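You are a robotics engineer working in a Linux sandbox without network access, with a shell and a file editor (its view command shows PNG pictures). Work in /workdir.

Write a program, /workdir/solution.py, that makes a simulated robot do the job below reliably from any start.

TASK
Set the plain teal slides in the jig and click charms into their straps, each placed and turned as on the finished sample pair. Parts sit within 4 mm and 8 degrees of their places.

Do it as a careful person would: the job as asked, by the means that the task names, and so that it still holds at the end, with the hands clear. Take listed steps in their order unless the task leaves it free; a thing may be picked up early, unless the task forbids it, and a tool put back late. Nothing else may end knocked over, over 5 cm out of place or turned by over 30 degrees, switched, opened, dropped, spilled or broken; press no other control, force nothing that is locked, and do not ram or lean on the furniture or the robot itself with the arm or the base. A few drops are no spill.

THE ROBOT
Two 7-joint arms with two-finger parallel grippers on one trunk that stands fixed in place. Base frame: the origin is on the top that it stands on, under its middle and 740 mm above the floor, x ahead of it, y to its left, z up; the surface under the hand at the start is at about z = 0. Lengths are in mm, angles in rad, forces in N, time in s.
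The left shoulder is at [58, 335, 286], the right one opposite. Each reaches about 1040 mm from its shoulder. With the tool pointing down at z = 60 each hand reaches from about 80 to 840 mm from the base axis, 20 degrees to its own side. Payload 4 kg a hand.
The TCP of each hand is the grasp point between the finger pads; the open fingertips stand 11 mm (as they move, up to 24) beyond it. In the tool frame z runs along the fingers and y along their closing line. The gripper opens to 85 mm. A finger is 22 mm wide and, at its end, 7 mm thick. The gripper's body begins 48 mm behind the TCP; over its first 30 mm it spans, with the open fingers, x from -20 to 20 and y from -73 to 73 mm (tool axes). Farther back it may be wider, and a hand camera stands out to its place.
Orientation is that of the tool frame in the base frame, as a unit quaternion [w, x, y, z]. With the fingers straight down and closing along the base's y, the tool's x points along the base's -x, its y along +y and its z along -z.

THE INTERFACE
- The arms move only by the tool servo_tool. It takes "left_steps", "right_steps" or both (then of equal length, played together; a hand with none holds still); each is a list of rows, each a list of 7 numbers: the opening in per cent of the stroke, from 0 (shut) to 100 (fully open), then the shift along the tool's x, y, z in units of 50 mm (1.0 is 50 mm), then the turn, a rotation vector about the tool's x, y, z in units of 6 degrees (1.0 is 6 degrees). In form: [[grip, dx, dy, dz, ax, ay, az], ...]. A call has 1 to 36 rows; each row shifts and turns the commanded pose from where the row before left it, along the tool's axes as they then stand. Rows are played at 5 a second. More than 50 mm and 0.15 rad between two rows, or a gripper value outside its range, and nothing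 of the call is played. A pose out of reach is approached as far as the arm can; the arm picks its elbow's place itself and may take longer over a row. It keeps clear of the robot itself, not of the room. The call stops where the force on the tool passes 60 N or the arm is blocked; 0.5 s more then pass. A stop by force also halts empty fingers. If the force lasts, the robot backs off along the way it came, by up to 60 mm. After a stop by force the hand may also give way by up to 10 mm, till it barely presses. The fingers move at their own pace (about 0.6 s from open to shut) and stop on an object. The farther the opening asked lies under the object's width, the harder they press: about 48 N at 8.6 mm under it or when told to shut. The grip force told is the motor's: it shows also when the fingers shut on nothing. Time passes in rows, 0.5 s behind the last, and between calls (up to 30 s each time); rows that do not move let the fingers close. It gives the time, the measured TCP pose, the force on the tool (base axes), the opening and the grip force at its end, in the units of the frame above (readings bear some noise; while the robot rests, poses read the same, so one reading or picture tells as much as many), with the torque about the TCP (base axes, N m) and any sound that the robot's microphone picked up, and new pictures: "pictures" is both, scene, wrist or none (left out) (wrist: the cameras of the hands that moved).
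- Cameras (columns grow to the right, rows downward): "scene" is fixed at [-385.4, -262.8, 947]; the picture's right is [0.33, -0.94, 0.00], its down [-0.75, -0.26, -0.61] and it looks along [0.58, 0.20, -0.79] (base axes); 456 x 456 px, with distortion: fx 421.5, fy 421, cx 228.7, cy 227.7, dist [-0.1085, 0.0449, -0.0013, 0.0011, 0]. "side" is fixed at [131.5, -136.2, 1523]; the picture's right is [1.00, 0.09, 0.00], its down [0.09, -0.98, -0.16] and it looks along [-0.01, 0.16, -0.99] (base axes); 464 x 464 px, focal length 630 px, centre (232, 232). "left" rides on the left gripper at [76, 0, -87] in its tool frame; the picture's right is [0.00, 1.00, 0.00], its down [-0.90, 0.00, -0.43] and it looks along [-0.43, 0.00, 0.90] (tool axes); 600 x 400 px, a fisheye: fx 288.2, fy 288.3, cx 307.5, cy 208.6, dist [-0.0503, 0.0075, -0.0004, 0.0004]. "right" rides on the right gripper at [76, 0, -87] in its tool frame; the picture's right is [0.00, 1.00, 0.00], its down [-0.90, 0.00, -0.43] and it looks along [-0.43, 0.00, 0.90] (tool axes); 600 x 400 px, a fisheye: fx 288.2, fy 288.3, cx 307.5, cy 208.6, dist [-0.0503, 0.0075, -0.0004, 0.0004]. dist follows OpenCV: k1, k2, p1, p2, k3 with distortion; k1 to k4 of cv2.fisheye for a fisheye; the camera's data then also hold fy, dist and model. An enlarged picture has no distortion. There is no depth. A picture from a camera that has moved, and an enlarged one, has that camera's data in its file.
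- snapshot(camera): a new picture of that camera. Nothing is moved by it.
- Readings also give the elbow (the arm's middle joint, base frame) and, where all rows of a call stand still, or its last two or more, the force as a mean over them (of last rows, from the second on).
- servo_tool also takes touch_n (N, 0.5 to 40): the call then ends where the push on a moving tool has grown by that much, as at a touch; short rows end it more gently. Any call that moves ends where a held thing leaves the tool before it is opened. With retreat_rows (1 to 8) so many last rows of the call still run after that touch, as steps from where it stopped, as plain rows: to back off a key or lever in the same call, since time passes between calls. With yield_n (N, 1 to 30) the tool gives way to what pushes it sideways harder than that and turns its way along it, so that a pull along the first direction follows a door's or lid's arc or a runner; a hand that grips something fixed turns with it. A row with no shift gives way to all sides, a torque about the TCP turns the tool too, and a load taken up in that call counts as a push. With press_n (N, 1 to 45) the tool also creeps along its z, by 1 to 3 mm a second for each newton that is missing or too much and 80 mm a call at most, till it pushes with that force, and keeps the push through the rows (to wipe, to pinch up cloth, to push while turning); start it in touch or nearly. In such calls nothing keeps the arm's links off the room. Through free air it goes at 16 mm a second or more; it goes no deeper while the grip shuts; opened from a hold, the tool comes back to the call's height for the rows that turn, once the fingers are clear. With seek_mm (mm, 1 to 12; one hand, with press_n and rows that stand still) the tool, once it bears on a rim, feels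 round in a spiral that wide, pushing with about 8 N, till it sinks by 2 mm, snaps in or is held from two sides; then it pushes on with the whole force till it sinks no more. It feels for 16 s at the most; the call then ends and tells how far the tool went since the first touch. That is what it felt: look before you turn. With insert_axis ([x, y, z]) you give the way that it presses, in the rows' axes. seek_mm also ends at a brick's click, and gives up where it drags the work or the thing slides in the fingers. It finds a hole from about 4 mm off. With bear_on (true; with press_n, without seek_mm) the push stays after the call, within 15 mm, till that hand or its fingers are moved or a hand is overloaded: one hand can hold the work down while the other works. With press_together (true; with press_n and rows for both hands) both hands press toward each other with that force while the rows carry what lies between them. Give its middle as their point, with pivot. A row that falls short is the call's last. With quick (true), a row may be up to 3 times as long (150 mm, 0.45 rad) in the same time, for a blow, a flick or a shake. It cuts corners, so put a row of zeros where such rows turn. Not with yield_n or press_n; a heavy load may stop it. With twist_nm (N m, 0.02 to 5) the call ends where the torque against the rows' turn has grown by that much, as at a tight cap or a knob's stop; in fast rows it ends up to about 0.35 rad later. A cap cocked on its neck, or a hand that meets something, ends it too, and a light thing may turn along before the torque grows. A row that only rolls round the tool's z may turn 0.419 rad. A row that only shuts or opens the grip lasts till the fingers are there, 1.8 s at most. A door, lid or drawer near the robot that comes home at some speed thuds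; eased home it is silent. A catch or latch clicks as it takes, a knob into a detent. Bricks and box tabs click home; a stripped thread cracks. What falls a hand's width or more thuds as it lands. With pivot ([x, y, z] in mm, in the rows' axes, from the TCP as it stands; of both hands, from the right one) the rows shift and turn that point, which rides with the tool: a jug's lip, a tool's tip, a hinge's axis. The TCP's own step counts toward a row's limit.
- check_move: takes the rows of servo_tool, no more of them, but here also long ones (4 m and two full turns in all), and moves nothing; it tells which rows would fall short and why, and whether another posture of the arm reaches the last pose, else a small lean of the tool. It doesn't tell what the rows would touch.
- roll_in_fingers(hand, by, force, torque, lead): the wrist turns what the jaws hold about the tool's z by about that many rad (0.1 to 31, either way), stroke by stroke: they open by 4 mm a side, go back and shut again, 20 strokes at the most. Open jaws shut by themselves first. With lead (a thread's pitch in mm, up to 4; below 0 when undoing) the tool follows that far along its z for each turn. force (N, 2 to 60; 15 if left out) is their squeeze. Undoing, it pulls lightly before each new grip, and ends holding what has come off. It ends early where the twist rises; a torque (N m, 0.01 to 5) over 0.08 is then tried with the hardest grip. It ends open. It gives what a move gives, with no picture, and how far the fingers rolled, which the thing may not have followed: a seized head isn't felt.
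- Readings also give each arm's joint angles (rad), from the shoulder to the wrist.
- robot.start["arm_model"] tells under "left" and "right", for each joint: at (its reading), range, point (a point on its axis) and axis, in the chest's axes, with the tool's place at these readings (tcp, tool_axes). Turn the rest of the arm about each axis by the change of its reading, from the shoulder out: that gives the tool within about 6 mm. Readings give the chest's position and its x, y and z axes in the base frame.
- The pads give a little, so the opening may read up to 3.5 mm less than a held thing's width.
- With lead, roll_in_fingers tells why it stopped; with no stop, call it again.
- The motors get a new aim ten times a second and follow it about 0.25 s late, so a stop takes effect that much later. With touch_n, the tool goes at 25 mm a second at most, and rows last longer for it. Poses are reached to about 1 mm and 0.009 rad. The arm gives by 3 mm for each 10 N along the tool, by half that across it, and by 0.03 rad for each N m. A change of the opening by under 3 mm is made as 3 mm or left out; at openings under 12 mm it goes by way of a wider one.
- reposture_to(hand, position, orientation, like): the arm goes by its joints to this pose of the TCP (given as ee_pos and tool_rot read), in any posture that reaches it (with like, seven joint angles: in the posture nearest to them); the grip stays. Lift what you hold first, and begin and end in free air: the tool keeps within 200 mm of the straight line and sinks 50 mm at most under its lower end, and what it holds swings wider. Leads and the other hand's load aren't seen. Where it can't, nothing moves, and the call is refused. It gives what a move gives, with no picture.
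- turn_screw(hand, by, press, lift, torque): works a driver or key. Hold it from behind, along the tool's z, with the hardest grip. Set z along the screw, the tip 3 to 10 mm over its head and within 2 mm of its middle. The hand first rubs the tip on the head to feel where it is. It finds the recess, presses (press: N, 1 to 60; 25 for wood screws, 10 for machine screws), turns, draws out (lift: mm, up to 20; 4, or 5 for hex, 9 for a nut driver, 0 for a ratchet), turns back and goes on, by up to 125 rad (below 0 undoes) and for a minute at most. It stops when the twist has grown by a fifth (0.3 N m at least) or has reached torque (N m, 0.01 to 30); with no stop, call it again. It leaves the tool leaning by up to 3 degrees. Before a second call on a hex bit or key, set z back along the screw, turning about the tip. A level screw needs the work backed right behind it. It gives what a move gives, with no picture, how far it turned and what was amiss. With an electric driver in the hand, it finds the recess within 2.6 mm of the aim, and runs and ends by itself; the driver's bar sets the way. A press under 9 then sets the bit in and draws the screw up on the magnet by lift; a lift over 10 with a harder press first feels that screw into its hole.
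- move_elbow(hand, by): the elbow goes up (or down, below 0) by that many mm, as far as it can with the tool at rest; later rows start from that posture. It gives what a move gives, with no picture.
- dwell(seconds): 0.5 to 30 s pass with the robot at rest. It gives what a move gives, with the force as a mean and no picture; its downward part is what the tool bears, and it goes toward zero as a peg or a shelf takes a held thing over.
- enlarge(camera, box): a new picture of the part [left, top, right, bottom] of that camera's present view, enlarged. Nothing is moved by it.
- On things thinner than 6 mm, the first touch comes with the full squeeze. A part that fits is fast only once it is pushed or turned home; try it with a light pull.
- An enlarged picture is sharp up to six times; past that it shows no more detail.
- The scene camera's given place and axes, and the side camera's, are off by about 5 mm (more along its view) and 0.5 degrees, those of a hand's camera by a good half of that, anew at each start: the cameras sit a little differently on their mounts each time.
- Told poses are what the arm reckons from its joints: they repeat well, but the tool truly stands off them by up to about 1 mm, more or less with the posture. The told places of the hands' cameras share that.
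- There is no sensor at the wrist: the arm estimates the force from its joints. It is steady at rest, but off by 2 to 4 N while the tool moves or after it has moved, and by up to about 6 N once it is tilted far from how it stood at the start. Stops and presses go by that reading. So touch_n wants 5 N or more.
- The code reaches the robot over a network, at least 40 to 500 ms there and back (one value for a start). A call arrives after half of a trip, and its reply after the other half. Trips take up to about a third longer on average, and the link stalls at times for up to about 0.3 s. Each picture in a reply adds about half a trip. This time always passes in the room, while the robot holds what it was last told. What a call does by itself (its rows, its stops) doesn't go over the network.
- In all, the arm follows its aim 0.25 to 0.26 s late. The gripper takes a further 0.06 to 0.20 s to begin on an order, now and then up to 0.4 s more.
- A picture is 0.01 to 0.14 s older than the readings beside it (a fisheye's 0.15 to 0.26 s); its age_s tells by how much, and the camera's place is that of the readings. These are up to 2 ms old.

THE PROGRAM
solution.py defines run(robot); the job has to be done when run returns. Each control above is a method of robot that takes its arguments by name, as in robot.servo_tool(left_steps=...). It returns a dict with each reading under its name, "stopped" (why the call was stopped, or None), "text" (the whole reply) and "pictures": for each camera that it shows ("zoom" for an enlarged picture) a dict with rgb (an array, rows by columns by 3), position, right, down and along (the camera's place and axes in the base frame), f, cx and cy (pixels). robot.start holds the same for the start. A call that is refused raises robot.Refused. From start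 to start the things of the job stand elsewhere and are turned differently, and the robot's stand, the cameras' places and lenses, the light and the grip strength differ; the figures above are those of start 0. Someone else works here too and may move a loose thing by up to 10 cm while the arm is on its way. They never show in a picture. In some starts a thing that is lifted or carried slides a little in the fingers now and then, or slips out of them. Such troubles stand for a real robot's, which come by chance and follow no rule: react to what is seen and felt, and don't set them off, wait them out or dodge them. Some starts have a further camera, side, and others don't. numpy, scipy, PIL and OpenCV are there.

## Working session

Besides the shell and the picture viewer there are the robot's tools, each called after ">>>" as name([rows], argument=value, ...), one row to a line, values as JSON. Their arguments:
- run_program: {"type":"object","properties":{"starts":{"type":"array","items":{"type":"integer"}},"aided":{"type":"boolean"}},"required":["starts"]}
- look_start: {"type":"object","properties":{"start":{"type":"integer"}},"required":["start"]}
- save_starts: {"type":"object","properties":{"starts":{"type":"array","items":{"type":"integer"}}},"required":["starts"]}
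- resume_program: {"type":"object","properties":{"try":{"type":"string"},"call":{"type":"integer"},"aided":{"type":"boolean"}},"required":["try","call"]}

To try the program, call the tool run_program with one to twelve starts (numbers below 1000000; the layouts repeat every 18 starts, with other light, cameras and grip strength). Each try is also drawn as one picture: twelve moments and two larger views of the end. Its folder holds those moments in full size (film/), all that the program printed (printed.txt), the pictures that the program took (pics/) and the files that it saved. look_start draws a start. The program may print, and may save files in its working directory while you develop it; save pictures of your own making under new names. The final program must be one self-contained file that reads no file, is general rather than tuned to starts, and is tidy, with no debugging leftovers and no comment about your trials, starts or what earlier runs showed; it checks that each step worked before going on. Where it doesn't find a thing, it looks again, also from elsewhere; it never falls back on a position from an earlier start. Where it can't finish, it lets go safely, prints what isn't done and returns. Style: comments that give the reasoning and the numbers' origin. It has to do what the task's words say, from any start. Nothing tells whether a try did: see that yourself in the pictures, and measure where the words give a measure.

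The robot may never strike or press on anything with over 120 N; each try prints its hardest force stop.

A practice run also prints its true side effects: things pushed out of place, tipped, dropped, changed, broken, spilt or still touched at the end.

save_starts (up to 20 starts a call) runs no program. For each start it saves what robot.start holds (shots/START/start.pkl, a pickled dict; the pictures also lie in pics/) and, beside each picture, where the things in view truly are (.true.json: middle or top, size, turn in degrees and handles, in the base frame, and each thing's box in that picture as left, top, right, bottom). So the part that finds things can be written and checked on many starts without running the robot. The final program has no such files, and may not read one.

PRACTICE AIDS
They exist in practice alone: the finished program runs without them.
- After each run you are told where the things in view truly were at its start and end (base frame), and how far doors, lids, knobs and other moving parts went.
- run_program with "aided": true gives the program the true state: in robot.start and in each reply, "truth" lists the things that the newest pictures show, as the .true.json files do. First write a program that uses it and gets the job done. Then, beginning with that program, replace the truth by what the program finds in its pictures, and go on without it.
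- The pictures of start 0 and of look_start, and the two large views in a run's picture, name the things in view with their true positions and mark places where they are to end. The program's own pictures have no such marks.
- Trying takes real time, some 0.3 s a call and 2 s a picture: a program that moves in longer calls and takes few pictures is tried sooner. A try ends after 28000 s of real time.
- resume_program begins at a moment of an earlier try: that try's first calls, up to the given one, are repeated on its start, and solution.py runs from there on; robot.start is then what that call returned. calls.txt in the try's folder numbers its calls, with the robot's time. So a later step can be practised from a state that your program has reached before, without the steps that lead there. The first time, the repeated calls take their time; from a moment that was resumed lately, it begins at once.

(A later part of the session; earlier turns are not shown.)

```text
TypeError: Socket.distance_to() missing 1 required positional argument: 'far'

 227   413 real 400 cpu 35

start 120: the program ran to its end; ended at 370 s after 239 calls; force stops 0; side effects: none; picture: runs/041_start120/film.png
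truly, at the start (base frame, mm): plain teal left-foot slide middle [296.0, 173.0, 30.0], turned -90.0 degrees; plain teal right-foot slide middle [284.0, 39.0, 30.0], turned 83.0 degrees; star charm middle [78.0, -191.0, 9.0], turned -73.0 degrees; heart charm middle [15.0, -250.0, 8.0], turned 178.0 degrees; fish charm middle [121.0, -122.0, 7.0], turned 2.0 degrees; flower charm middle [235.0, -288.0, 9.0], turned 121.0 degrees; flower charm middle [438.0, -352.0, 9.0], turned 111.0 degrees; star charm middle [55.0, -438.0, 9.0], turned 158.0 degrees; heart charm middle [228.0, -479.0, 11.0], turned 68.0 degrees; fish charm middle [454.0, -478.0, 7.0], turned 79.0 degrees; finished left-foot sample middle [525.0, -102.0, 38.0], turned -90.0 degrees; sample sign middle [534.0, -375.0, 46.0], turned -90.0 degrees; finished right-foot sample middle [525.0, -208.0, 38.0], turned -90.0 degrees; cloud charm middle [365.0, -386.0, 15.0], turned -150.0 degrees; sandal strap middle [435.0, -720.0, 35.0], turned -95.0 degrees; leaf charm middle [315.0, -335.0, 15.0], turned -75.0 degrees
truly, at the end (base frame, mm): plain teal left-foot slide middle [259.0, -103.0, 39.0], turned -90.0 degrees; plain teal right-foot slide middle [260.0, -210.0, 39.0], turned -90.0 degrees; star charm middle [78.0, -191.0, 9.0], turned -73.0 degrees; heart charm middle [289.0, 60.0, 8.0], turned -93.0 degrees; fish charm middle [121.0, -122.0, 7.0], turned 2.0 degrees; flower charm middle [235.0, -288.0, 9.0], turned 121.0 degrees; flower charm middle [438.0, -352.0, 9.0], turned 111.0 degrees; star charm middle [55.0, -438.0, 9.0], turned 158.0 degrees; heart charm middle [309.0, -118.0, 70.0], turned -90.0 degrees; fish charm middle [454.0, -478.0, 7.0], turned 79.0 degrees
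rms(socket.shape)
    ~~~~~~~~~~~~~~~~~~~~~^^^^^^^^^^^^^^
  File "solution.py", line 1959, in find_lost_charms
    self.find_charms(shape, self.look_again())
    ~~~~~~~~~~~~~~~~^^^^^^^^^^^^^^^^^^^^^^^^^^
  File "solution.py", line 1926, in find_charms
    self.charms.append(self.survey.find(shape.name, partial(self.survey.charm_at, shape), near))
                       ~~~~~~~~~~~~~~~~^^^^^^^^^^^^^^^^^^^^^^^^^^^^^^^^^^^^^^^^^^^^^^^^^^^^^^^^
  File "solution.py", line 1421, in find
    return confirm(*spot)
  File "solution.py", line 1520, in charm_at
    if any(solid.distance_to(carry(pose, MIDDLE[None])) < 3 for solid in known):
       ~~~^^^^^^^^^^^^^^^^^^^^^^^^^^^^^^^^^^^^^^^^^^^^^^^^^^^^^^^^^^^^^^^^^^^^^
  File "solution.py", line 1520, in <genexpr>
    if any(solid.distance_to(carry(pose, MIDDLE[None])) < 3 for solid in known):
           ~~~~~~~~~~~~~~~~~^^^^^^^^^^^^^^^^^^^^^^^^^^^
TypeError: Socket.distance_to() missing 1 required positional argument: 'far'
Traceback (most recent call last):
  File "solution.py", line 2491, in run
    try: _run(robot)
         ~~~~^^^^^^^
  File "solution.py", line 2412, in run
    left = job.work()
  File "solution.py", line 2391, in work
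    self.fill_all()
    ~~~~~~~~~~~~~^^
  File "solution.py", line 2378, in fill_all
    self.persist(self.fill, socket)
    ~~~~~~~~~~~~^^^^^^^^^^^^^^^^^^^
  File "solution.py", line 2338, in persist
    return step(*arguments)
  File "solution.py", line 2295, in fill
    self.find_lost_charms(socket.shape)
    ~~~~~~~~~~~~~~~~~~~~~^^^^^^^^^^^^^^
  File "solution.py", line 1959, in find_lost_charms
    self.find_charms(shape, self.look_again())
    ~~~~~~~~~~~~~~~~^^^^^^^^^^^^^^^^^^^^^^^^^^
  File "solution.py", line 1926, in find_charms
    self.charms.append(self.survey.find(shape.name, partial(self.survey.charm_at, shape), near))
                       ~~~~~~~~~~~~~~~~^^^^^^^^^^^^^^^^^^^^^^^^^^^^^^^^^^^^^^^^^^^^^^^^^^^^^^^^
  File "solution.py", line 1421, in find
    return confirm(*spot)
  File "solution.py", line 1520, in charm_at
    if any(solid.distance_to(carry(pose, MIDDLE[None])) < 3 for solid in known):
       ~~~^^^^^^^^^^^^^^^^^^^^^^^^^^^^^^^^^^^^^^^^^^^^^^^^^^^^^^^^^^^^^^^^^^^^^
  File "solution.py", line 1520, in <genexpr>
    if any(solid.distance_to(carry(pose, MIDDLE[None])) < 3 for solid in known):
           ~~~~~~~~~~~~~~~~~^^^^^^^^^^^^^^^^^^^^^^^^^^^
TypeError: Socket.distance_to() missing 1 required positional argument: 'far'

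 239   370 real 385 cpu 39

start 121: the program ran to its end; ended at 365 s after 245 calls; force stops 0; side effects: none; picture: runs/041_start121/film.png
truly, at the start (base frame, mm): plain teal left-foot slide middle [242.0, 385.0, 30.0], turned 92.0 degrees; plain teal right-foot slide middle [222.0, 214.0, 30.0], turned -90.0 degrees; star charm middle [61.0, -241.0, 9.0], turned -117.0 degrees; heart charm middle [285.0, -139.0, 8.0], turned -147.0 degrees; fish charm middle [234.0, -335.0, 7.0], turned -34.0 degrees; flower charm middle [437.0, -197.0, 9.0], turned -132.0 degrees; flower charm middle [101.0, 54.0, 9.0], turned 19.0 degrees; star charm middle [318.0, -289.0, 9.0], turned 93.0 degrees; heart charm middle [58.0, -90.0, 8.0], turned 74.0 degrees; fish charm middle [51.0, -167.0, 7.0], turned 61.0 degrees; finished left-foot sample middle [525.0, 48.0, 38.0], turned -90.0 degrees; sample sign middle [534.0, -225.0, 46.0], turned -90.0 degrees; cloud charm middle [365.0, -236.0, 15.0], turned -150.0 degrees; finished right-foot sample middle [525.0, -58.0, 38.0], turned -90.0 degrees; leaf charm middle [315.0, -185.0, 15.0], turned -75.0 degrees; charm rack middle [265.0, -210.0, 7.0], turned -90.0 degrees
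truly, at the end (base frame, mm): plain teal left-foot slide middle [260.0, 47.0, 39.0], turned -90.0 degrees; plain teal right-foot slide middle [260.0, -57.0, 39.0], turned -90.0 degrees; star charm middle [61.0, -241.0, 9.0], turned -117.0 degrees; heart charm middle [309.0, 33.0, 70.0], turned -90.0 degrees; fish charm middle [234.0, -335.0, 7.0], turned -34.0 degrees; flower charm middle [437.0, -197.0, 9.0], turned -132.0 degrees; flower charm middle [101.0, 54.0, 9.0], turned 19.0 degrees; star charm middle [318.0, -289.0, 9.0], turned 93.0 degrees; heart charm middle [498.0, 213.0, 8.0], turned 119.0 degrees; fish charm middle [51.0, -167.0, 7.0], turned 61.0 degrees
rms(socket.shape)
    ~~~~~~~~~~~~~~~~~~~~~^^^^^^^^^^^^^^
  File "solution.py", line 1959, in find_lost_charms
    self.find_charms(shape, self.look_again())
    ~~~~~~~~~~~~~~~~^^^^^^^^^^^^^^^^^^^^^^^^^^
  File "solution.py", line 1926, in find_charms
    self.charms.append(self.survey.find(shape.name, partial(self.survey.charm_at, shape), near))
                       ~~~~~~~~~~~~~~~~^^^^^^^^^^^^^^^^^^^^^^^^^^^^^^^^^^^^^^^^^^^^^^^^^^^^^^^^
  File "solution.py", line 1421, in find
    return confirm(*spot)
  File "solution.py", line 1520, in charm_at
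    if any(solid.distance_to(carry(pose, MIDDLE[None])) < 3 for solid in known):
       ~~~^^^^^^^^^^^^^^^^^^^^^^^^^^^^^^^^^^^^^^^^^^^^^^^^^^^^^^^^^^^^^^^^^^^^^
  File "solution.py", line 1520, in <genexpr>
    if any(solid.distance_to(carry(pose, MIDDLE[None])) < 3 for solid in known):
           ~~~~~~~~~~~~~~~~~^^^^^^^^^^^^^^^^^^^^^^^^^^^
TypeError: Socket.distance_to() missing 1 required positional argument: 'far'
Traceback (most recent call last):
  File "solution.py", line 2491, in run
    try: _run(robot)
         ~~~~^^^^^^^
  File "solution.py", line 2412, in run
    left = job.work()
  File "solution.py", line 2391, in work
    self.fill_all()
    ~~~~~~~~~~~~~^^
  File "solution.py", line 2378, in fill_all
    self.persist(self.fill, socket)
    ~~~~~~~~~~~~^^^^^^^^^^^^^^^^^^^
  File "solution.py", line 2338, in persist
    return step(*arguments)
  File "solution.py", line 2295, in fill
    self.find_lost_charms(socket.shape)
    ~~~~~~~~~~~~~~~~~~~~~^^^^^^^^^^^^^^
  File "solution.py", line 1959, in find_lost_charms
    self.find_charms(shape, self.look_again())
    ~~~~~~~~~~~~~~~~^^^^^^^^^^^^^^^^^^^^^^^^^^
  File "solution.py", line 1926, in find_charms
    self.charms.append(self.survey.find(shape.name, partial(self.survey.charm_at, shape), near))
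                       ~~~~~~~~~~~~~~~~^^^^^^^^^^^^^^^^^^^^^^^^^^^^^^^^^^^^^^^^^^^^^^^^^^^^^^^^
  File "solution.py", line 1421, in find
    return confirm(*spot)
  File "solution.py", line 1520, in charm_at
    if any(solid.distance_to(carry(pose, MIDDLE[None])) < 3 for solid in known):
       ~~~^^^^^^^^^^^^^^^^^^^^^^^^^^^^^^^^^^^^^^^^^^^^^^^^^^^^^^^^^^^^^^^^^^^^^
  File "solution.py", line 1520, in <genexpr>
    if any(solid.distance_to(carry(pose, MIDDLE[None])) < 3 for solid in known):
           ~~~~~~~~~~~~~~~~~^^^^^^^^^^^^^^^^^^^^^^^^^^^
TypeError: Socket.distance_to() missing 1 required positional argument: 'far'

 245   365 real 395 cpu 44

start 122: the program ran to its end; ended at 758 s after 515 calls; force stops 0; side effects: none; picture: runs/041_start122/film.png
truly, at the start (base frame, mm): plain teal left-foot slide middle [258.0, 350.0, 30.0], turned 45.0 degrees; plain teal right-foot slide middle [249.0, 135.0, 30.0], turned -82.0 degrees; star charm middle [123.0, -259.0, 9.0], turned -46.0 degrees; heart charm middle [504.0, -257.0, 8.0], turned -115.0 degrees; fish charm middle [395.0, -189.0, 7.0], turned 159.0 degrees; flower charm middle [69.0, -64.0, 9.0], turned 20.0 degrees; flower charm middle [193.0, -360.0, 9.0], turned 5.0 degrees; star charm middle [380.0, -357.0, 9.0], turned 162.0 degrees; heart charm middle [124.0, -119.0, 11.0], turned -119.0 degrees; fish charm middle [315.0, -194.0, 9.0], turned -27.0 degrees; finished left-foot sample middle [575.0, -2.0, 38.0], turned -90.0 degrees; finished right-foot sample middle [575.0, -108.0, 38.0], turned -90.0 degrees; leaf charm middle [365.0, -235.0, 15.0], turned -75.0 degrees; cloud charm middle [415.0, -286.0, 15.0], turned -150.0 degrees; left-foot massage sole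 middle [315.0, -545.0, 15.0], turned -92.0 degrees; charm rack middle [315.0, -260.0, 7.0], turned -90.0 degrees
truly, at the end (base frame, mm): plain teal left-foot slide middle [310.0, -3.0, 39.0], turned -90.0 degrees; plain teal right-foot slide middle [311.0, -109.0, 39.0], turned -89.0 degrees; star charm middle [159.0, -342.0, 9.0], turned -5.0 degrees; heart charm middle [324.0, -94.0, 70.0], turned -88.0 degrees; fish charm middle [395.0, -189.0, 7.0], turned 159.0 degrees; flower charm middle [361.0, -93.0, 70.0], turned 30.0 degrees; flower charm middle [324.0, -18.0, 70.0], turned -30.0 degrees; star charm middle [362.0, -123.0, 70.0], turned -160.0 degrees; heart charm middle [360.0, -18.0, 70.0], turned -90.0 degrees; fish charm middle [315.0, -194.0, 9.0], turned -27.0 degrees
rms(socket.shape)
    ~~~~~~~~~~~~~~~~~~~~~^^^^^^^^^^^^^^
  File "solution.py", line 1959, in find_lost_charms
    self.find_charms(shape, self.look_again())
    ~~~~~~~~~~~~~~~~^^^^^^^^^^^^^^^^^^^^^^^^^^
  File "solution.py", line 1926, in find_charms
    self.charms.append(self.survey.find(shape.name, partial(self.survey.charm_at, shape), near))
                       ~~~~~~~~~~~~~~~~^^^^^^^^^^^^^^^^^^^^^^^^^^^^^^^^^^^^^^^^^^^^^^^^^^^^^^^^
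  File "solution.py", line 1421, in find
    return confirm(*spot)
  File "solution.py", line 1520, in charm_at
    if any(solid.distance_to(carry(pose, MIDDLE[None])) < 3 for solid in known):
       ~~~^^^^^^^^^^^^^^^^^^^^^^^^^^^^^^^^^^^^^^^^^^^^^^^^^^^^^^^^^^^^^^^^^^^^^
  File "solution.py", line 1520, in <genexpr>
    if any(solid.distance_to(carry(pose, MIDDLE[None])) < 3 for solid in known):
           ~~~~~~~~~~~~~~~~~^^^^^^^^^^^^^^^^^^^^^^^^^^^
TypeError: Socket.distance_to() missing 1 required positional argument: 'far'
Traceback (most recent call last):
  File "solution.py", line 2491, in run
    try: _run(robot)
         ~~~~^^^^^^^
  File "solution.py", line 2412, in run
    left = job.work()
  File "solution.py", line 2391, in work
    self.fill_all()
    ~~~~~~~~~~~~~^^
  File "solution.py", line 2378, in fill_all
    self.persist(self.fill, socket)
    ~~~~~~~~~~~~^^^^^^^^^^^^^^^^^^^
  File "solution.py", line 2338, in persist
    return step(*arguments)
  File "solution.py", line 2295, in fill
    self.find_lost_charms(socket.shape)
    ~~~~~~~~~~~~~~~~~~~~~^^^^^^^^^^^^^^
  File "solution.py", line 1959, in find_lost_charms
    self.find_charms(shape, self.look_again())
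    ~~~~~~~~~~~~~~~~^^^^^^^^^^^^^^^^^^^^^^^^^^
  File "solution.py", line 1926, in find_charms
    self.charms.append(self.survey.find(shape.name, partial(self.survey.charm_at, shape), near))
                       ~~~~~~~~~~~~~~~~^^^^^^^^^^^^^^^^^^^^^^^^^^^^^^^^^^^^^^^^^^^^^^^^^^^^^^^^
  File "solution.py", line 1421, in find
    return confirm(*spot)
  File "solution.py", line 1520, in charm_at
    if any(solid.distance_to(carry(pose, MIDDLE[None])) < 3 for solid in known):
       ~~~^^^^^^^^^^^^^^^^^^^^^^^^^^^^^^^^^^^^^^^^^^^^^^^^^^^^^^^^^^^^^^^^^^^^^
  File "solution.py", line 1520, in <genexpr>
    if any(solid.distance_to(carry(pose, MIDDLE[None])) < 3 for solid in known):
           ~~~~~~~~~~~~~~~~~^^^^^^^^^^^^^^^^^^^^^^^^^^^
TypeError: Socket.distance_to() missing 1 required positional argument: 'far'

 515   758 real 750 cpu 70

start 138: the program ran to its end; ended at 334 s after 215 calls; force stops 0; side effects: none; picture: runs/041_start138/film.png
truly, at the start (base frame, mm): plain teal left-foot slide middle [296.0, 173.0, 30.0], turned -90.0 degrees; plain teal right-foot slide middle [284.0, 38.0, 30.0], turned 83.0 degrees; star charm middle [78.0, -191.0, 9.0], turned -73.0 degrees; heart charm middle [15.0, -250.0, 8.0], turned 178.0 degrees; fish charm middle [121.0, -122.0, 7.0], turned 2.0 degrees; flower charm middle [235.0, -288.0, 9.0], turned 121.0 degrees; flower charm middle [438.0, -352.0, 9.0], turned 111.0 degrees; star charm middle [54.0, -438.0, 9.0], turned 158.0 degrees; heart charm middle [228.0, -479.0, 11.0], turned 68.0 degrees; fish charm middle [453.0, -478.0, 7.0], turned 79.0 degrees; finished left-foot sample middle [525.0, -102.0, 38.0], turned -90.0 degrees; sandal strap middle [435.0, -720.0, 35.0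], turned -95.0 degrees; finished right-foot sample middle [525.0, -208.0, 38.0], turned -90.0 degrees; large red knob middle [322.0, -761.0, 12.0], turned -90.0 degrees; left-foot massage sole middle [265.0, -645.0, 15.0], turned -92.0 degrees; small white knob middle [274.0, -761.0, 11.0], turned -90.0 degrees
truly, at the end (base frame, mm): plain teal left-foot slide middle [259.0, -102.0, 39.0], turned -90.0 degrees; plain teal right-foot slide middle [260.0, -209.0, 39.0], turned -90.0 degrees; star charm middle [78.0, -191.0, 9.0], turned -73.0 degrees; heart charm middle [290.0, 59.0, 8.0], turned 177.0 degrees; fish charm middle [121.0, -122.0, 7.0], turned 2.0 degrees; flower charm middle [235.0, -288.0, 9.0], turned 121.0 degrees; flower charm middle [438.0, -352.0, 9.0], turned 111.0 degrees; star charm middle [54.0, -438.0, 9.0], turned 158.0 degrees; heart charm middle [308.0, -117.0, 70.0], turned -89.0 degrees; fish charm middle [453.0, -478.0, 7.0], turned 79.0 degrees
rms(socket.shape)
    ~~~~~~~~~~~~~~~~~~~~~^^^^^^^^^^^^^^
  File "solution.py", line 1959, in find_lost_charms
    self.find_charms(shape, self.look_again())
    ~~~~~~~~~~~~~~~~^^^^^^^^^^^^^^^^^^^^^^^^^^
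  File "solution.py", line 1926, in find_charms
    self.charms.append(self.survey.find(shape.name, partial(self.survey.charm_at, shape), near))
                       ~~~~~~~~~~~~~~~~^^^^^^^^^^^^^^^^^^^^^^^^^^^^^^^^^^^^^^^^^^^^^^^^^^^^^^^^
  File "solution.py", line 1421, in find
    return confirm(*spot)
  File "solution.py", line 1520, in charm_at
    if any(solid.distance_to(carry(pose, MIDDLE[None])) < 3 for solid in known):
       ~~~^^^^^^^^^^^^^^^^^^^^^^^^^^^^^^^^^^^^^^^^^^^^^^^^^^^^^^^^^^^^^^^^^^^^^
  File "solution.py", line 1520, in <genexpr>
    if any(solid.distance_to(carry(pose, MIDDLE[None])) < 3 for solid in known):
           ~~~~~~~~~~~~~~~~~^^^^^^^^^^^^^^^^^^^^^^^^^^^
TypeError: Socket.distance_to() missing 1 required positional argument: 'far'
Traceback (most recent call last):
  File "solution.py", line 2491, in run
    try: _run(robot)
         ~~~~^^^^^^^
  File "solution.py", line 2412, in run
    left = job.work()
  File "solution.py", line 2391, in work
    self.fill_all()
    ~~~~~~~~~~~~~^^
  File "solution.py", line 2378, in fill_all
    self.persist(self.fill, socket)
    ~~~~~~~~~~~~^^^^^^^^^^^^^^^^^^^
  File "solution.py", line 2338, in persist
    return step(*arguments)
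  File "solution.py", line 2295, in fill
    self.find_lost_charms(socket.shape)
    ~~~~~~~~~~~~~~~~~~~~~^^^^^^^^^^^^^^
  File "solution.py", line 1959, in find_lost_charms
    self.find_charms(shape, self.look_again())
    ~~~~~~~~~~~~~~~~^^^^^^^^^^^^^^^^^^^^^^^^^^
  File "solution.py", line 1926, in find_charms
    self.charms.append(self.survey.find(shape.name, partial(self.survey.charm_at, shape), near))
                       ~~~~~~~~~~~~~~~~^^^^^^^^^^^^^^^^^^^^^^^^^^^^^^^^^^^^^^^^^^^^^^^^^^^^^^^^
  File "solution.py", line 1421, in find
    return confirm(*spot)
  File "solution.py", line 1520, in charm_at
    if any(solid.distance_to(carry(pose, MIDDLE[None])) < 3 for solid in known):
       ~~~^^^^^^^^^^^^^^^^^^^^^^^^^^^^^^^^^^^^^^^^^^^^^^^^^^^^^^^^^^^^^^^^^^^^^
  File "solution.py", line 1520, in <genexpr>
    if any(solid.distance_to(carry(pose, MIDDLE[None])) < 3 for solid in known):
           ~~~~~~~~~~~~~~~~~^^^^^^^^^^^^^^^^^^^^^^^^^^^
TypeError: Socket.distance_to() missing 1 required positional argument: 'far'

 215   334 real 375 cpu 38
```

```bash
cd /workdir; cat dev/p3_vision.py | sed -n 1,80p; for k in 112 113 114 115 116 117 118 119 120 121 122 138; do echo == $k; grep -h "Setback\|seat short\|  > \|relocate" runs/041_start$k/printed.txt | cut -c1-170; done
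```

```text
# ---------------------------------------------------------------------------------------------
# Pictures
# ---------------------------------------------------------------------------------------------

def camera_pose(picture):
    axes = np.column_stack([picture[k] for k in ("right", "down", "along")])
    return pose_of(Rotation.from_matrix(axes).as_matrix(), picture["position"])


class View:
    """An enlarged (so undistorted) picture, with the pose of the camera that took it."""

    def __init__(self, picture, pose):
        self.rgb = cv2.GaussianBlur(picture["rgb"].astype(np.float32), (0, 0), 0.7)
        self.f, self.centre = picture["f"], np.array([picture["cx"], picture["cy"]]) - 0.5
        self.pose = pose

    @property
    def eye(self):
        return pos(self.pose)

    def pixel(self, points):
        local = (points - self.eye) @ rot(self.pose)
        return local[..., :2] / np.maximum(local[..., 2:], 1e-3) * self.f + self.centre

    def ray(self, pixel):
        return unit(rot(self.pose) @ np.r_[pixel - self.centre, self.f])

    def shows(self, points):
        uv = self.pixel(points)
        return np.all((uv > 2) & (uv < np.array(self.rgb.shape[1::-1]) - 3), -1)

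    def colours(self, points):
        """The picture's colours at a two-dimensional array of points."""
        uv = self.pixel(points).astype(np.float32)
        return cv2.remap(self.rgb, uv[..., 0], uv[..., 1], cv2.INTER_LINEAR,
                         borderMode=cv2.BORDER_REPLICATE)

    @cached_property
    def white(self):
        """The table's colour; in a wide view, that is most of what is light."""
        sound = self.rgb[self.rgb.max(2) < 250]     # burnt-out spots have lost their colour
        return np.median(sound[sound.min(1) >= np.percentile(sound.min(1), 60)], 0)

    def hsv(self, points, white=None):
        """Hue (-60 to 300 degrees), saturation and brightness; by default against the table."""
        rgb = self.colours(points) / (white or self.white) * self.shows(points)[..., None]
        hue, saturation, brightness = cv2.split(cv2.cvtColor(rgb.astype(np.float32), cv2.COLOR_RGB2HSV))
        return (hue + 60) % 360 - 60, saturation, brightness


class EdgeMap:
    """How near each spot of a picture is to an edge, for eight directions, in coarse cells."""

    BORDER = 12     # empty cells round it, so that shifted outlines stay inside

    def __init__(self, view, cell):
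        self.view, self.cell = view, cell       # cell: in pixels
        fine = cv2.resize(view.rgb, None, fx=3 / cell, fy=3 / cell, interpolation=cv2.INTER_AREA)
        gx, gy = (cv2.Scharr(fine, cv2.CV_32F, *d) / 16 for d in ((1, 0), (0, 1)))
        xx, xy, yy = (np.mean(a * b, 2) for a, b in ((gx, gx), (gx, gy), (gy, gy)))
        strength = np.hypot(xx - yy, 2 * xy)
        angle, strength = np.arctan2(2 * xy, xx - yy) + np.pi, strength / (strength + 9 ** 2)
        layers = []
        for k in range(8):
            layer = strength * np.maximum(np.cos(angle - k * np.pi / 4), 0) ** 2
            layer = cv2.GaussianBlur(cv2.dilate(layer, np.ones((3, 3))), (0, 0), 1.2)
            layers.append(np.pad(layer[1::3, 1::3], self.BORDER))
        self.layers = np.array(layers, np.float32)

    def match(self, points, directions, reach):
        """Slides each set of edges by up to reach cells; gives its best score and shift (px)."""
        uv = self.view.pixel(points)
        du, dv = np.moveaxis(self.view.pixel(points + directions) - uv, -1, 0)
        layer = np.round(np.arctan2(dv, du) * 8 / np.pi).astype(int) % 8
        width = 2 * reach + 1
        windows = sliding_window_view(self.layers, (width, width), (1, 2))
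        corner = np.floor((uv + 0.5) / self.cell).astype(int) + self.BORDER - reach
        u, v = np.moveaxis(np.clip(corner, 0, np.array(windows.shape[2:0:-1]) - 1), -1, 0)
        total = sum(windows[layer[:, i], v[:, i], u[:, i]] for i in range(u.shape[1]))
== 112
 122   202 seat short 4.08
 157   264 seat short 4.35
 207   351   > servo_tool None ['heard: snap']
Setback: the left hand can't reach a pose.
== 113
 139   184 seat short 4.25
Setback: the right slide is not to be seen in its pocket.
 165   220 seat short 4.39
 198   274 seat short 4.24
 227   314   > servo_tool None ['heard: snap']
 266   373   > servo_tool None ['heard: snap']
 293   416   > servo_tool None ['heard: snap']
 294   418 plan: relocate
== 114
 135   184 seat short 4.36
 155   216 seat short 4.2
Setback: the fingers met something 5.7 mm short of the heart charm.
 180   256 plan: relocate
 244   359   > servo_tool None ['heard: snap']
 245   361 plan: relocate
== 115
Setback: the right slide is not where it was.
 144   213   > servo_tool stopped in row 4 (right hand): the held thing left the tool; the commanded pose is now the measured one []
 147   219   > servo_tool stopped in row 5 (right hand): the held thing left the tool; the commanded pose is now the measured one []
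Setback: something slipped out of the right hand.
 169   249 seat short 3.16
 184   276   > servo_tool stopped in row 4 (left hand): the held thing left the tool; the commanded pose is now the measured one []
 192   290 seat short 4.14
 219   330   > servo_tool None ['heard: snap']
 220   332 plan: relocate
== 116
 125   159 seat short 4.29
 160   206 seat short 3.7
 196   258   > servo_tool None ['heard: snap']
 233   312   > servo_tool None ['heard: snap']
 258   352   > servo_tool None ['heard: snap']
 284   391   > servo_tool None ['heard: snap']
 309   427   > servo_tool None ['heard: snap']
 336   465   > servo_tool None ['heard: snap']
 378   533   > servo_tool None ['heard: snap']
 379   535 plan: relocate
== 117
 133   237 seat short 2.6
 154   279 seat short 3.14
 159   286 plan: relocate
 206   369   > servo_tool None ['heard: snap']
 207   372 plan: relocate
== 118
 136   175 seat short 3.57
 157   209 seat short 4.16
 199   270   > servo_tool None ['heard: snap']
 225   310   > servo_tool None ['heard: snap']
 252   353   > servo_tool None ['heard: snap']
 276   385   > servo_tool None ['heard: snap']
 302   422   > servo_tool None ['heard: snap']
 303   424 plan: relocate
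== 119
 113   196   > servo_tool stopped in row 4 (left hand): the held thing left the tool; the commanded pose is now the measured one []
 121   210 seat short 4.32
 142   251 seat short 3.54
 194   344   > servo_tool None ['heard: snap']
Setback: the right hand can't reach a pose.
== 120
 135   198   > servo_tool stopped in row 4 (left hand): the held thing left the tool; the commanded pose is now the measured one []
 136   199   > servo_tool stopped in row 4 (left hand): the held thing left the tool; the commanded pose is now the measured one []
 144   215 seat short 4.21
 159   240   > servo_tool stopped in row 4 (right hand): the held thing left the tool; the commanded pose is now the measured one []
 160   241   > servo_tool stopped in row 4 (right hand): the held thing left the tool; the commanded pose is now the measured one []
 167   251 seat short 4.4
 213   326   > servo_tool None ['heard: snap']
 214   328 plan: relocate
== 121
 139   196 seat short 4.14
 158   230 seat short 4.05
 163   236 plan: relocate
 217   318   > servo_tool None ['heard: snap']
 218   319 plan: relocate
== 122
 112   142   > servo_tool stopped in row 4 (right hand): the held thing left the tool; the commanded pose is now the measured one []
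 113   144   > servo_tool stopped in row 4 (right hand): the held thing left the tool; the commanded pose is now the measured one []
 115   147   > servo_tool stopped in row 5 (right hand): the held thing left the tool; the commanded pose is now the measured one []
Setback: something slipped out of the right hand.
 137   176 seat short 10.38
 149   192   > servo_tool stopped in row 4 (right hand): the held thing left the tool; the commanded pose is now the measured one []
 152   196   > servo_tool stopped in row 4 (right hand): the held thing left the tool; the commanded pose is now the measured one []
Setback: something slipped out of the right hand.
 169   222   > servo_tool stopped in row 4 (left hand): the held thing left the tool; the commanded pose is now the measured one []
 172   226   > servo_tool stopped in row 5 (left hand): the held thing left the tool; the commanded pose is now the measured one []
Setback: something slipped out of the left hand.
 193   256   > servo_tool stopped in row 5 (left hand): the held thing left the tool; the commanded pose is now the measured one []
Setback: something slipped out of the left hand.
 208   278   > servo_tool stopped in row 4 (left hand): the held thing left the tool; the commanded pose is now the measured one []
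 209   279   > servo_tool stopped in row 4 (left hand): the held thing left the tool; the commanded pose is now the measured one []
 211   282   > servo_tool stopped in row 5 (left hand): the held thing left the tool; the commanded pose is now the measured one []
Setback: something slipped out of the left hand.
 226   304   > servo_tool stopped in row 4 (left hand): the held thing left the tool; the commanded pose is now the measured one []
 229   308   > servo_tool stopped in row 5 (left hand): the held thing left the tool; the commanded pose is now the measured one []
Setback: something slipped out of the left hand.
 248   343   > servo_tool stopped in row 4 (right hand): the held thing left the tool; the commanded pose is now the measured one []
 251   347   > servo_tool stopped in row 5 (right hand): the held thing left the tool; the commanded pose is now the measured one []
Setback: something slipped out of the right hand.
 266   367   > servo_tool stopped in row 4 (right hand): the held thing left the tool; the commanded pose is now the measured one []
 267   369   > servo_tool stopped in row 4 (right hand): the held thing left the tool; the commanded pose is now the measured one []
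 275   383 seat short 4.18
 287   402   > servo_tool stopped in row 4 (right hand): the held thing left the tool; the commanded pose is now the measured one []
 321   452   > servo_tool stopped in row 4 (left hand): the held thing left the tool; the commanded pose is now the measured one []
 374   539   > servo_tool None ['heard: snap']
 415   602   > servo_tool None ['heard: snap']
 441   644   > servo_tool None ['heard: snap']
 465   677   > servo_tool None ['heard: snap']
 490   716   > servo_tool None ['heard: snap']
Setback: the star charm is not where it was.
== 138
 125   184 seat short 4.38
 147   221 seat short 3.92
 189   289   > servo_tool None ['heard: snap']
 190   291 plan: relocate
```

```bash
cd /workdir; sed -n '/^ 10[0-9] /,/^ 33[0-9] /p' runs/041_start122/printed.txt | grep -v "inspect\|flat" | cut -c1-200 | head -120
```

```text
 105   131 charm fish [ 398. -184.   10.] 0.92 [ 394.7 -189.7    6.9] [ 0.4  0.9 -0. ]
 105   131 take right slide right -0.19 lean 0.0 width 78.0
 109   136 refit right slide [ 1.  -0.  -0.3] [-0.4 -1.5 -0.1] 0.92 215 [0 0]
 112   142   > servo_tool stopped in row 4 (right hand): the held thing left the tool; the commanded pose is now the measured one []
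 113   144   > servo_tool stopped in row 4 (right hand): the held thing left the tool; the commanded pose is now the measured one []
 114   145 shut 0.18 47.6 18.5
 115   147   > servo_tool stopped in row 5 (right hand): the held thing left the tool; the commanded pose is now the measured one []
Setback: something slipped out of the right hand.
 123   154 refit right slide [ 0.  0. -0.] [-0. -0. -0.] 0.78 269 [ 1.4 -2.4]
 123   154 slide -1 False [252.7 134.8  -0. ] 7.76 [-0.   0.  57.3]
 123   154 take right slide right -0.33 lean 7.0 width 78.0
 127   159 refit right slide [ 1.  -0.4 -0.3] [-0.8 -1.3 -0.1] 0.95 218 [0 0]
 131   167 shut 0.55 48.8 25.5
 135   172 refit right slide [ 0.2 -1.5 -0.8] [1.8 0.8 1. ] 0.55 212 [ 1.4 -2.4]
 137   176 seat short 10.38
 142   181 refit right slide [ 0.6  3.7 -0. ] [ 0.  -0.  -0.2] 0.87 269 [1.4 2.4]
 142   181 refit Jig [-0.3  0.6 -0. ] [-0.   0.  -0.2] 0.92 521 [0 0]
 142   181 misfit right slide [1.  3.1 0. ] -0.04 abs [ 309.2 -105.9    9. ] [310.3 -56.   -0. ]
 142   181 take right slide right -0.31 lean 8.0 width 78.0
 146   186 refit right slide [ 1.3  0.5 -0.3] [-0.1 -1.3  0.1] 0.89 227 [0 0]
 149   192   > servo_tool stopped in row 4 (right hand): the held thing left the tool; the commanded pose is now the measured one []
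 151   195 shut 0.74 48.8 23.9
 152   196   > servo_tool stopped in row 4 (right hand): the held thing left the tool; the commanded pose is now the measured one []
Setback: something slipped out of the right hand.
 160   204 refit right slide [ 0. -0.  0.] [0. 0. 0.] 0.83 270 [0 0]
 160   204 refit right slide [-0.   2.7  0.7] [2.8 0.  0.3] 0.87 270 [0 0]
 160   204 refit right slide [-3.8  1.  -8.2] [2.7 4.9 0.7] 0.86 271 [0 0]
 160   204 refit right slide [ 3.1 -1.7 -6.1] [-1.1 -2.3 -0.1] 0.86 270 [ 1.4 -2.4]
 160   204 refit right slide [ 0.3  0.3 -5.4] [0.9 0.4 0.1] 0.81 270 [0 0]
 160   204 refit right slide [ 1.1 -2.2 -5.6] [-1.1 -0.5  0.4] 0.89 269 [0 0]
 160   204 refit right slide [ -2.9  -1.5 -13.7] [ 0.5  4.5 -0. ] 0.82 271 [0 0]
 160   204 refit right slide [ 1.7  2.5 -6.5] [ 2.6 -0.6 -0.8] 0.71 269 [ 1.4 -2.4]
 160   204 refit right slide [ -2.5  -4.1 -13. ] [-1.5  3.9  0.5] 0.81 269 [0 0]
 160   204 refit right slide [ 2.4 -3.9 -6.1] [-3.  -1.4  0.3] 0.79 269 [ 1.4 -2.4]
 160   204 slide -1 False [309.8 -99.1   9.3] 0.77 [-0.4 -6.9 56.9]
 160   204 take right slide left -0.51 lean 11.0 width 78.0
 166   216 refit right slide [ 1.6 -5.7 -3. ] [-7.5 -1.3 -1.2] 0.98 210 [0 0]
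 169   222   > servo_tool stopped in row 4 (left hand): the held thing left the tool; the commanded pose is now the measured one []
 171   225 shut 1.72 48.4 23.1
 172   226   > servo_tool stopped in row 5 (left hand): the held thing left the tool; the commanded pose is now the measured one []
Setback: something slipped out of the left hand.
 180   233 refit right slide [-0.  0. -0.] [-0.  0.  0.] 0.84 269 [0 0]
 180   233 refit right slide [ 0.9  0.4 -1.4] [ 0.1 -0.9  0. ] 0.95 269 [0 0]
 180   233 refit right slide [ -3.9   4.  -12.7] [-0.9  5.2 -0.2] 0.86 269 [0 0]
 180   233 refit right slide [ 1.5 -2.7 -3.6] [-2.8 -0.7  1.3] 0.77 269 [ 1.4 -2.4]
 180   233 refit right slide [-1.   1.9 -2. ] [1.3 1.6 0.6] 0.82 268 [0 0]
 180   233 refit right slide [ 1.4 -5.6 -7. ] [-7.3 -0.7 -0.5] 0.84 269 [0 0]
 180   233 refit right slide [ -3.6   5.5 -10.6] [ 1.2  4.9 -0.3] 0.76 269 [ 1.4 -2.4]
 180   233 refit right slide [ 1.6  3.1 -4.3] [ 3.  -0.6  1.3] 0.7 269 [ 1.4 -2.4]
 180   233 refit right slide [ -3.7  -3.  -15.1] [-7.7  5.2 -0. ] 0.95 269 [0 0]
 180   233 refit right slide [ 1.3 -1.2 -6.5] [-2.5 -0.3  1.4] 0.65 269 [ 1.4 -2.4]
 180   233 slide -1 False [ 316.4 -106.5    9. ] -0.62 [ 0.   0.  57.3]
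 183   236 refit right slide [ 0.1 -0.2 -0. ] [0. 0. 0.] 0.85 269 [0 0]
 183   236 refit Jig [0.5 1.  0. ] [0.  0.  0.2] 0.65 573 [ 1.4 -2.4]
 183   236 misfit right slide [7.7 1.4 0. ] -0.6 abs [ 316.5 -106.6    9. ] [310.8 -55.1   0. ]
 183   236 take right slide left -0.39 lean 11.0 width 78.0
 188   247 refit right slide [ 0.2 -0.1 -0.4] [ 0.2 -0.8  0.8] 0.92 231 [0 0]
 192   255 shut 0.53 48.4 20.9
 193   256   > servo_tool stopped in row 5 (left hand): the held thing left the tool; the commanded pose is now the measured one []
Setback: something slipped out of the left hand.
 201   264 refit right slide [0. 0. 0.] [ 0.  0. -0.] 0.78 271 [ 1.4 -2.4]
 201   264 refit right slide [-0.6  1.4  1.3] [2.  0.5 0.8] 0.89 270 [0 0]
 201   264 refit right slide [-3.6  1.  -9.9] [1.4 5.7 0.5] 0.88 271 [0 0]
 201   264 refit right slide [ 2.2  0.8 -3.2] [ 1.7 -1.4  1. ] 0.83 267 [0 0]
 201   264 refit right slide [-1.7  3.8 -1.3] [4.  2.4 0.3] 0.85 269 [0 0]
 201   264 refit right slide [ 0.8 -1.3 -4.7] [-0.3 -0.   0.9] 0.8 270 [0 0]
 201   264 refit right slide [ -3.8   7.1 -11.6] [7.3 6.3 0.8] 0.89 270 [-1.4  2.4]
 201   264 refit right slide [ 2.7  3.9 -5.9] [ 4.2 -1.5  0.1] 0.81 267 [0 0]
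 201   264 refit right slide [ -1.8  -0.9 -13.6] [0.6 4.3 1.7] 0.83 271 [0 0]
 201   264 refit right slide [ 2.2 -4.3 -4.2] [-3.4 -1.4  1. ] 0.75 267 [ 1.4 -2.4]
 201   264 slide -1 False [ 307.8 -110.    17.3] -0.48 [ 4.6  3.7 57. ]
 201   264 take right slide left -0.4 lean 13.0 width 78.0
 205   271 refit right slide [ 5.   3.1 -9. ] [ 4.3 -5.4  0.8] 0.91 243 [ 1.4 -2.4]
 208   278   > servo_tool stopped in row 4 (left hand): the held thing left the tool; the commanded pose is now the measured one []
 209   279   > servo_tool stopped in row 4 (left hand): the held thing left the tool; the commanded pose is now the measured one []
 210   280 shut 0.49 50.1 29.2
 211   282   > servo_tool stopped in row 5 (left hand): the held thing left the tool; the commanded pose is now the measured one []
Setback: something slipped out of the left hand.
 219   290 refit right slide [-0.1 -1.  -0. ] [-0.  -0.   1.1] 0.8 270 [ 1.4 -2.4]
 219   290 refit right slide [-1.3  1.7  2.1] [2.6 1.  1. ] 0.89 269 [0 0]
 219   290 refit right slide [ -2.3  -0.2 -12.6] [0.6 4.8 1. ] 0.98 271 [0 0]
 219   290 refit right slide [ 2.6  0.5 -3.7] [ 1.5 -1.9  1. ] 0.82 268 [0 0]
 219   290 refit right slide [-0.8  2.9 -3.2] [3.2 1.6 0.3] 0.8 269 [0 0]
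 219   290 refit right slide [-0.2 -6.6 -3.7] [-5.4  0.9  1.1] 0.89 269 [2.8 0. ]
 219   290 refit right slide [ -4.4   7.1 -10.8] [7.5 6.8 1.1] 0.87 269 [-1.4  2.4]
 219   290 refit right slide [ 1.9  3.  -4.5] [ 2.8 -0.9 -0.2] 0.78 267 [ 1.4 -2.4]
 219   290 refit right slide [ -1.7  -1.  -14.2] [0.6 4.3 2. ] 0.83 271 [0 0]
 219   290 refit right slide [ 1.7 -3.9 -2.9] [-2.9 -1.   1.2] 0.75 267 [ 1.4 -2.4]
 219   290 slide -1 False [314.8 -97.    8.5] 1.34 [-1.5 -8.6 56.6]
 219   290 take right slide left -0.53 lean 17.0 width 78.0
 223   298 refit right slide [-3.5 -2.9  2.1] [-2.1  3.2 -1.4] 0.86 231 [0 0]
 226   304   > servo_tool stopped in row 4 (left hand): the held thing left the tool; the commanded pose is now the measured one []
 228   307 shut 0.86 49.7 27.3
 229   308   > servo_tool stopped in row 5 (left hand): the held thing left the tool; the commanded pose is now the measured one []
Setback: something slipped out of the left hand.
 237   315 refit right slide [-0. -0. -0.] [ 0. -0.  0.] 0.8 268 [0 0]
 237   315 refit right slide [ 0.7  0.4 -1. ] [ 1.1 -0.7  0.7] 0.89 255 [0 0]
 237   315 refit right slide [-3.9 -1.1 -9.3] [2.9 5.1 0.5] 0.85 269 [0 0]
 237   315 refit right slide [ 3.3  1.3 -6.6] [ 2.9 -2.5 -0.3] 0.84 267 [0 0]
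 237   315 refit right slide [ 1.3  2.9 -7.7] [ 5.2 -0.5  0.5] 0.84 270 [0 0]
 237   315 refit right slide [ 0.8 -2.4 -4.5] [-0.6 -0.3  0.5] 0.82 268 [0 0]
 237   315 refit right slide [ -3.4  -0.2 -15.4] [5.3 5.  0.5] 0.84 270 [0 0]
 237   315 refit right slide [ 3.   1.1 -9.6] [ 3.7 -1.8 -0.4] 0.7 270 [ 1.4 -2.4]
 237   315 refit right slide [ -3.4  -6.2 -11.6] [-1.1  4.9  0.7] 0.79 269 [ 1.4 -2.4]
 237   315 refit right slide [  4.2  -6.1 -10.1] [-3.3 -3.2  0.3] 0.83 269 [2.8 0. ]
 237   315 slide -1 False [ 308.8 -105.4    9. ] 0.24 [-0.  -0.  57.3]
 237   315 take left slide right -0.57 lean 11.0 width 78.0
 245   335 refit left slide [-0.2  1.  -1.4] [0.9 1.4 0.5] 0.92 211 [0 0]
 248   343   > servo_tool stopped in row 4 (right hand): the held thing left the tool; the commanded pose is now the measured one []
 250   346 shut 0.31 50.1 28.8
 251   347   > servo_tool stopped in row 5 (right hand): the held thing left the tool; the commanded pose is now the measured one []
Setback: something slipped out of the right hand.
 259   355 refit left slide [-0. -0. -0.] [ 0.  0. -0.] 0.79 271 [ 1.4 -2.4]
 259   355 slide 1 False [254.7 355.3  -0. ] 136.44 [ 0.  -0.  57.3]
 259   355 take left slide right -0.89 lean 11.0 width 78.0
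 263   361 refit left slide [-0.7  1.  -1. ] [ 1.7  0.6 -0.4] 0.91 212 [0 0]
 266   367   > servo_tool stopped in row 4 (right hand): the held thing left the tool; the commanded pose is now the measured one []
 267   369   > servo_tool stopped in row 4 (right hand): the held thing left the tool; the commanded pose is now the measured one []
 268   370 shut 0.29 49.1 29.4
 273   379 refit left slide [-3.  -2.2  5.1] [ 0.9  3.5 -0.4] 0.87 198 [2.8 0. ]
```

```bash
cd /workdir; for k in 112 119; do grep -B12 -A3 "can't reach" runs/041_start$k/printed.txt | cut -c1-220; done; grep -l "too many" /tmp/sim/m[123]_*.txt; grep -h "### left" /tmp/sim/m[123]_*.txt
```

```text
 198   335 insert short 1.53 [0.7 0.4 4.9] [-2.4 -0.   0. ]
 201   339 refit heart charm [-0.8  0.2 -0.5] [-0.1  0.2  0.6] 0.98 155 [0 0]
 201   339 offset 1.1 0.6
 207   351   > servo_tool None ['heard: snap']
 207   351 press 20 [ 0.2 -0.3 -1.7] [-4.1 -3.5 18.4] 1
 208   354 ===== the heart charm on the right slide
 208   354 plan: handover to right slide
 208   354 take heart charm right 0.96 lean 0.0 width 6.0
 212   359 refit heart charm [ 0.  -0.1  0. ] [0.1 0.1 0. ] 0.9 173 [0 0]
 215   365 shut 0.67 6.0 40.1
 218   372 take heart charm left 1.9 lean 45.0 width 20.5
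 219   374 unreachable [463.5 356.3 100.6] [-0.4 -0.6 -0.7] [-0.4  0.9  0.   1.4 -0.4  1.5  2. ] 0.57 [4.8]
Setback: the left hand can't reach a pose.
 228   397 inspect left [440.  321.5   0. ] 170
Not done: the job was broken off.
Traceback (most recent call last):
Setback: the right hand can't reach a pose.
 219   401 inspect right [ 440.1 -239.8    0. ] 170
Not done: the job was broken off.
Traceback (most recent call last):
/tmp/sim/m1_14.txt
```

```bash
cd /workdir; echo; for f in runs/0{31,37,41}_start*/printed.txt; do awk -v f=$f '/ take .* slide/{t=1} t&&/ shut /{s=$0; t=0; getline n; printf "%s %s %s %s\n", substr(f,6,12), $5, $6, (n ~ /held thing left/ ? "SLIP?" : "")}' $f; done | column -c 200; sed -n '105,120p' runs/041_start122/calls.txt | cut -c1-300
```

```text
105 131.3 s enlarge
106 133.3 s servo_tool
107 133.4 s check_move
108 136.2 s servo_tool
109 136.3 s enlarge
110 137.7 s servo_tool
111 140.7 s servo_tool
112 142.4 s servo_tool
113 143.6 s servo_tool
114 145.4 s servo_tool
115 146.8 s servo_tool
116 148.4 s servo_tool
117 149.8 s servo_tool
118 150.0 s check_move
119 152.6 s servo_tool
120 152.7 s enlargebash: column: command not found
```

```bash
cd /workdir; cut -c1-230 /tmp/sim/m1_14.txt | grep -v "^    " | head -70; cat /tmp/sim/mix3.out | cut -c1-200 | grep -v "plan: relocate\|NOWAY" | grep -v "^####"
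```

```text
  14    32 slide -1 False [249. 135.   0.] 8.0 [ 0.   0.  57.3]
  16    36 slide 1 True [575.  -2.   0.] 0.0 [ 0.   0.  57.3]
  18    43 slide -1 True [ 575. -108.    0.] 0.0 [ 0.   0.  57.3]
  20    47 slide 1 False [258. 350.   0.] 135.0 [ 0.   0.  57.3]
  73   157 take right slide right -0.2 lean 0.0 width 78.0
  81   174 shut 0.0 48.0 48.0
  86   183 seat short 0.0
  90   190 misfit right slide [0. 0. 0.] 0.0 abs [ 308. -108.    9.] [310. -55.   0.]
  90   190 take left slide right -0.51 lean 11.0 width 78.0
  98   206 shut 0.0 48.0 48.0
 104   220 seat short 0.0
 108   226 misfit left slide [0. 0. 0.] 0.0 abs [308.  -2.   9.] [310. -55.   0.]
 108   226 ===== the heart charm on the left slide
 108   226 plan: handover to left slide
 108   226 take heart charm left 0.55 lean 15.0 width 6.0
 116   244 shut 0.0 6.0 48.0
 121   259 take heart charm right 1.97 lean 45.0 width 21.4
 127   270 shut 0.0 21.41 48.0
 137   289 insert short 0.0 [0. 0. 0.] [0. 0. 0.]
 139   292 offset 1.2 0.0
 144   299 press 20 [ 0.  0. -3.] [0. 0. 0.] 0
 145   301 press 28 [ 0.  0. -3.] [0. 0. 0.] 1
 146   303 ===== the heart charm on the right slide
 146   303 plan: relocate
 146   303 take heart charm left 1.39 lean 0.0 width 23.5
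 154   322 shut 0.0 23.47 48.0
 167   344 plan: handover to right slide
 167   344 take heart charm right 0.91 lean 0.0 width 6.0
 175   360 shut 0.0 6.0 48.0
 179   369 take heart charm left 1.94 lean 45.0 width 20.5
 186   383 shut 0.0 20.45 48.0
 195   403 insert short 0.0 [0. 0. 0.] [0. 0. 0.]
 197   407 offset 1.2 0.0
 202   415 press 20 [ 0. -0. -3.] [0. 0. 0.] 0
 203   417 press 28 [ 0. -0. -3.] [0. 0. 0.] 1
 204   419 ===== the flower charm on the left slide
 204   419 plan: direct to left slide
 204   419 take flower charm left 1.91 lean 0.0 width 21.3
 210   428 shut 0.0 21.3 48.0
 215   437 insert short 0.0 [0. 0. 0.] [0. 0. 0.]
 217   441 offset 1.2 0.0
 222   448 press 20 [ 0.  0. -3.] [0. 0. 0.] 0
 223   450 press 28 [ 0.  0. -3.] [0. 0. 0.] 1
 224   452 ===== the flower charm on the right slide
 224   452 plan: direct to right slide
 224   452 take flower charm left 1.89 lean 0.0 width 21.3
 231   464 shut 0.0 21.3 48.0
 236   473 insert short 0.0 [0. 0. 0.] [0. 0. 0.]
 238   477 offset 1.2 0.0
 243   484 press 20 [ 0. -0. -3.] [0. 0. 0.] 0
 244   486 press 28 [ 0. -0. -3.] [0. 0. 0.] 1
 245   488 ===== the star charm on the left slide
 245   488 plan: direct to left slide
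 245   488 take star charm left 1.88 lean 0.0 width 22.9
 251   500 shut 0.0 22.92 48.0
 256   508 insert short 0.0 [0. 0. 0.] [0. 0. 0.]
 258   512 offset 1.2 0.0
 263   520 press 20 [ 0. -0. -3.] [0. 0. 0.] 0
 264   522 press 28 [ 0. -0. -3.] [0. 0. 0.] 1
 265   524 ===== the star charm on the right slide
 265   524 plan: direct to right slide
 265   524 take star charm left 1.73 lean 0.0 width 22.9
 271   534 shut 0.0 22.93 48.0
 276   543 insert short 0.0 [0. 0. 0.] [0. 0. 0.]
 278   546 offset 1.2 0.0
 283   553 press 20 [ 0.  0. -3.] [0. 0. 0.] 0
 284   555 press 28 [ 0.  0. -3.] [0. 0. 0.] 1
 285   557 ===== the fish charm on the left slide
 285   557 plan: handover to left slide
 285   557 take fish charm right 0.9 lean 0.0 width 6.0
```

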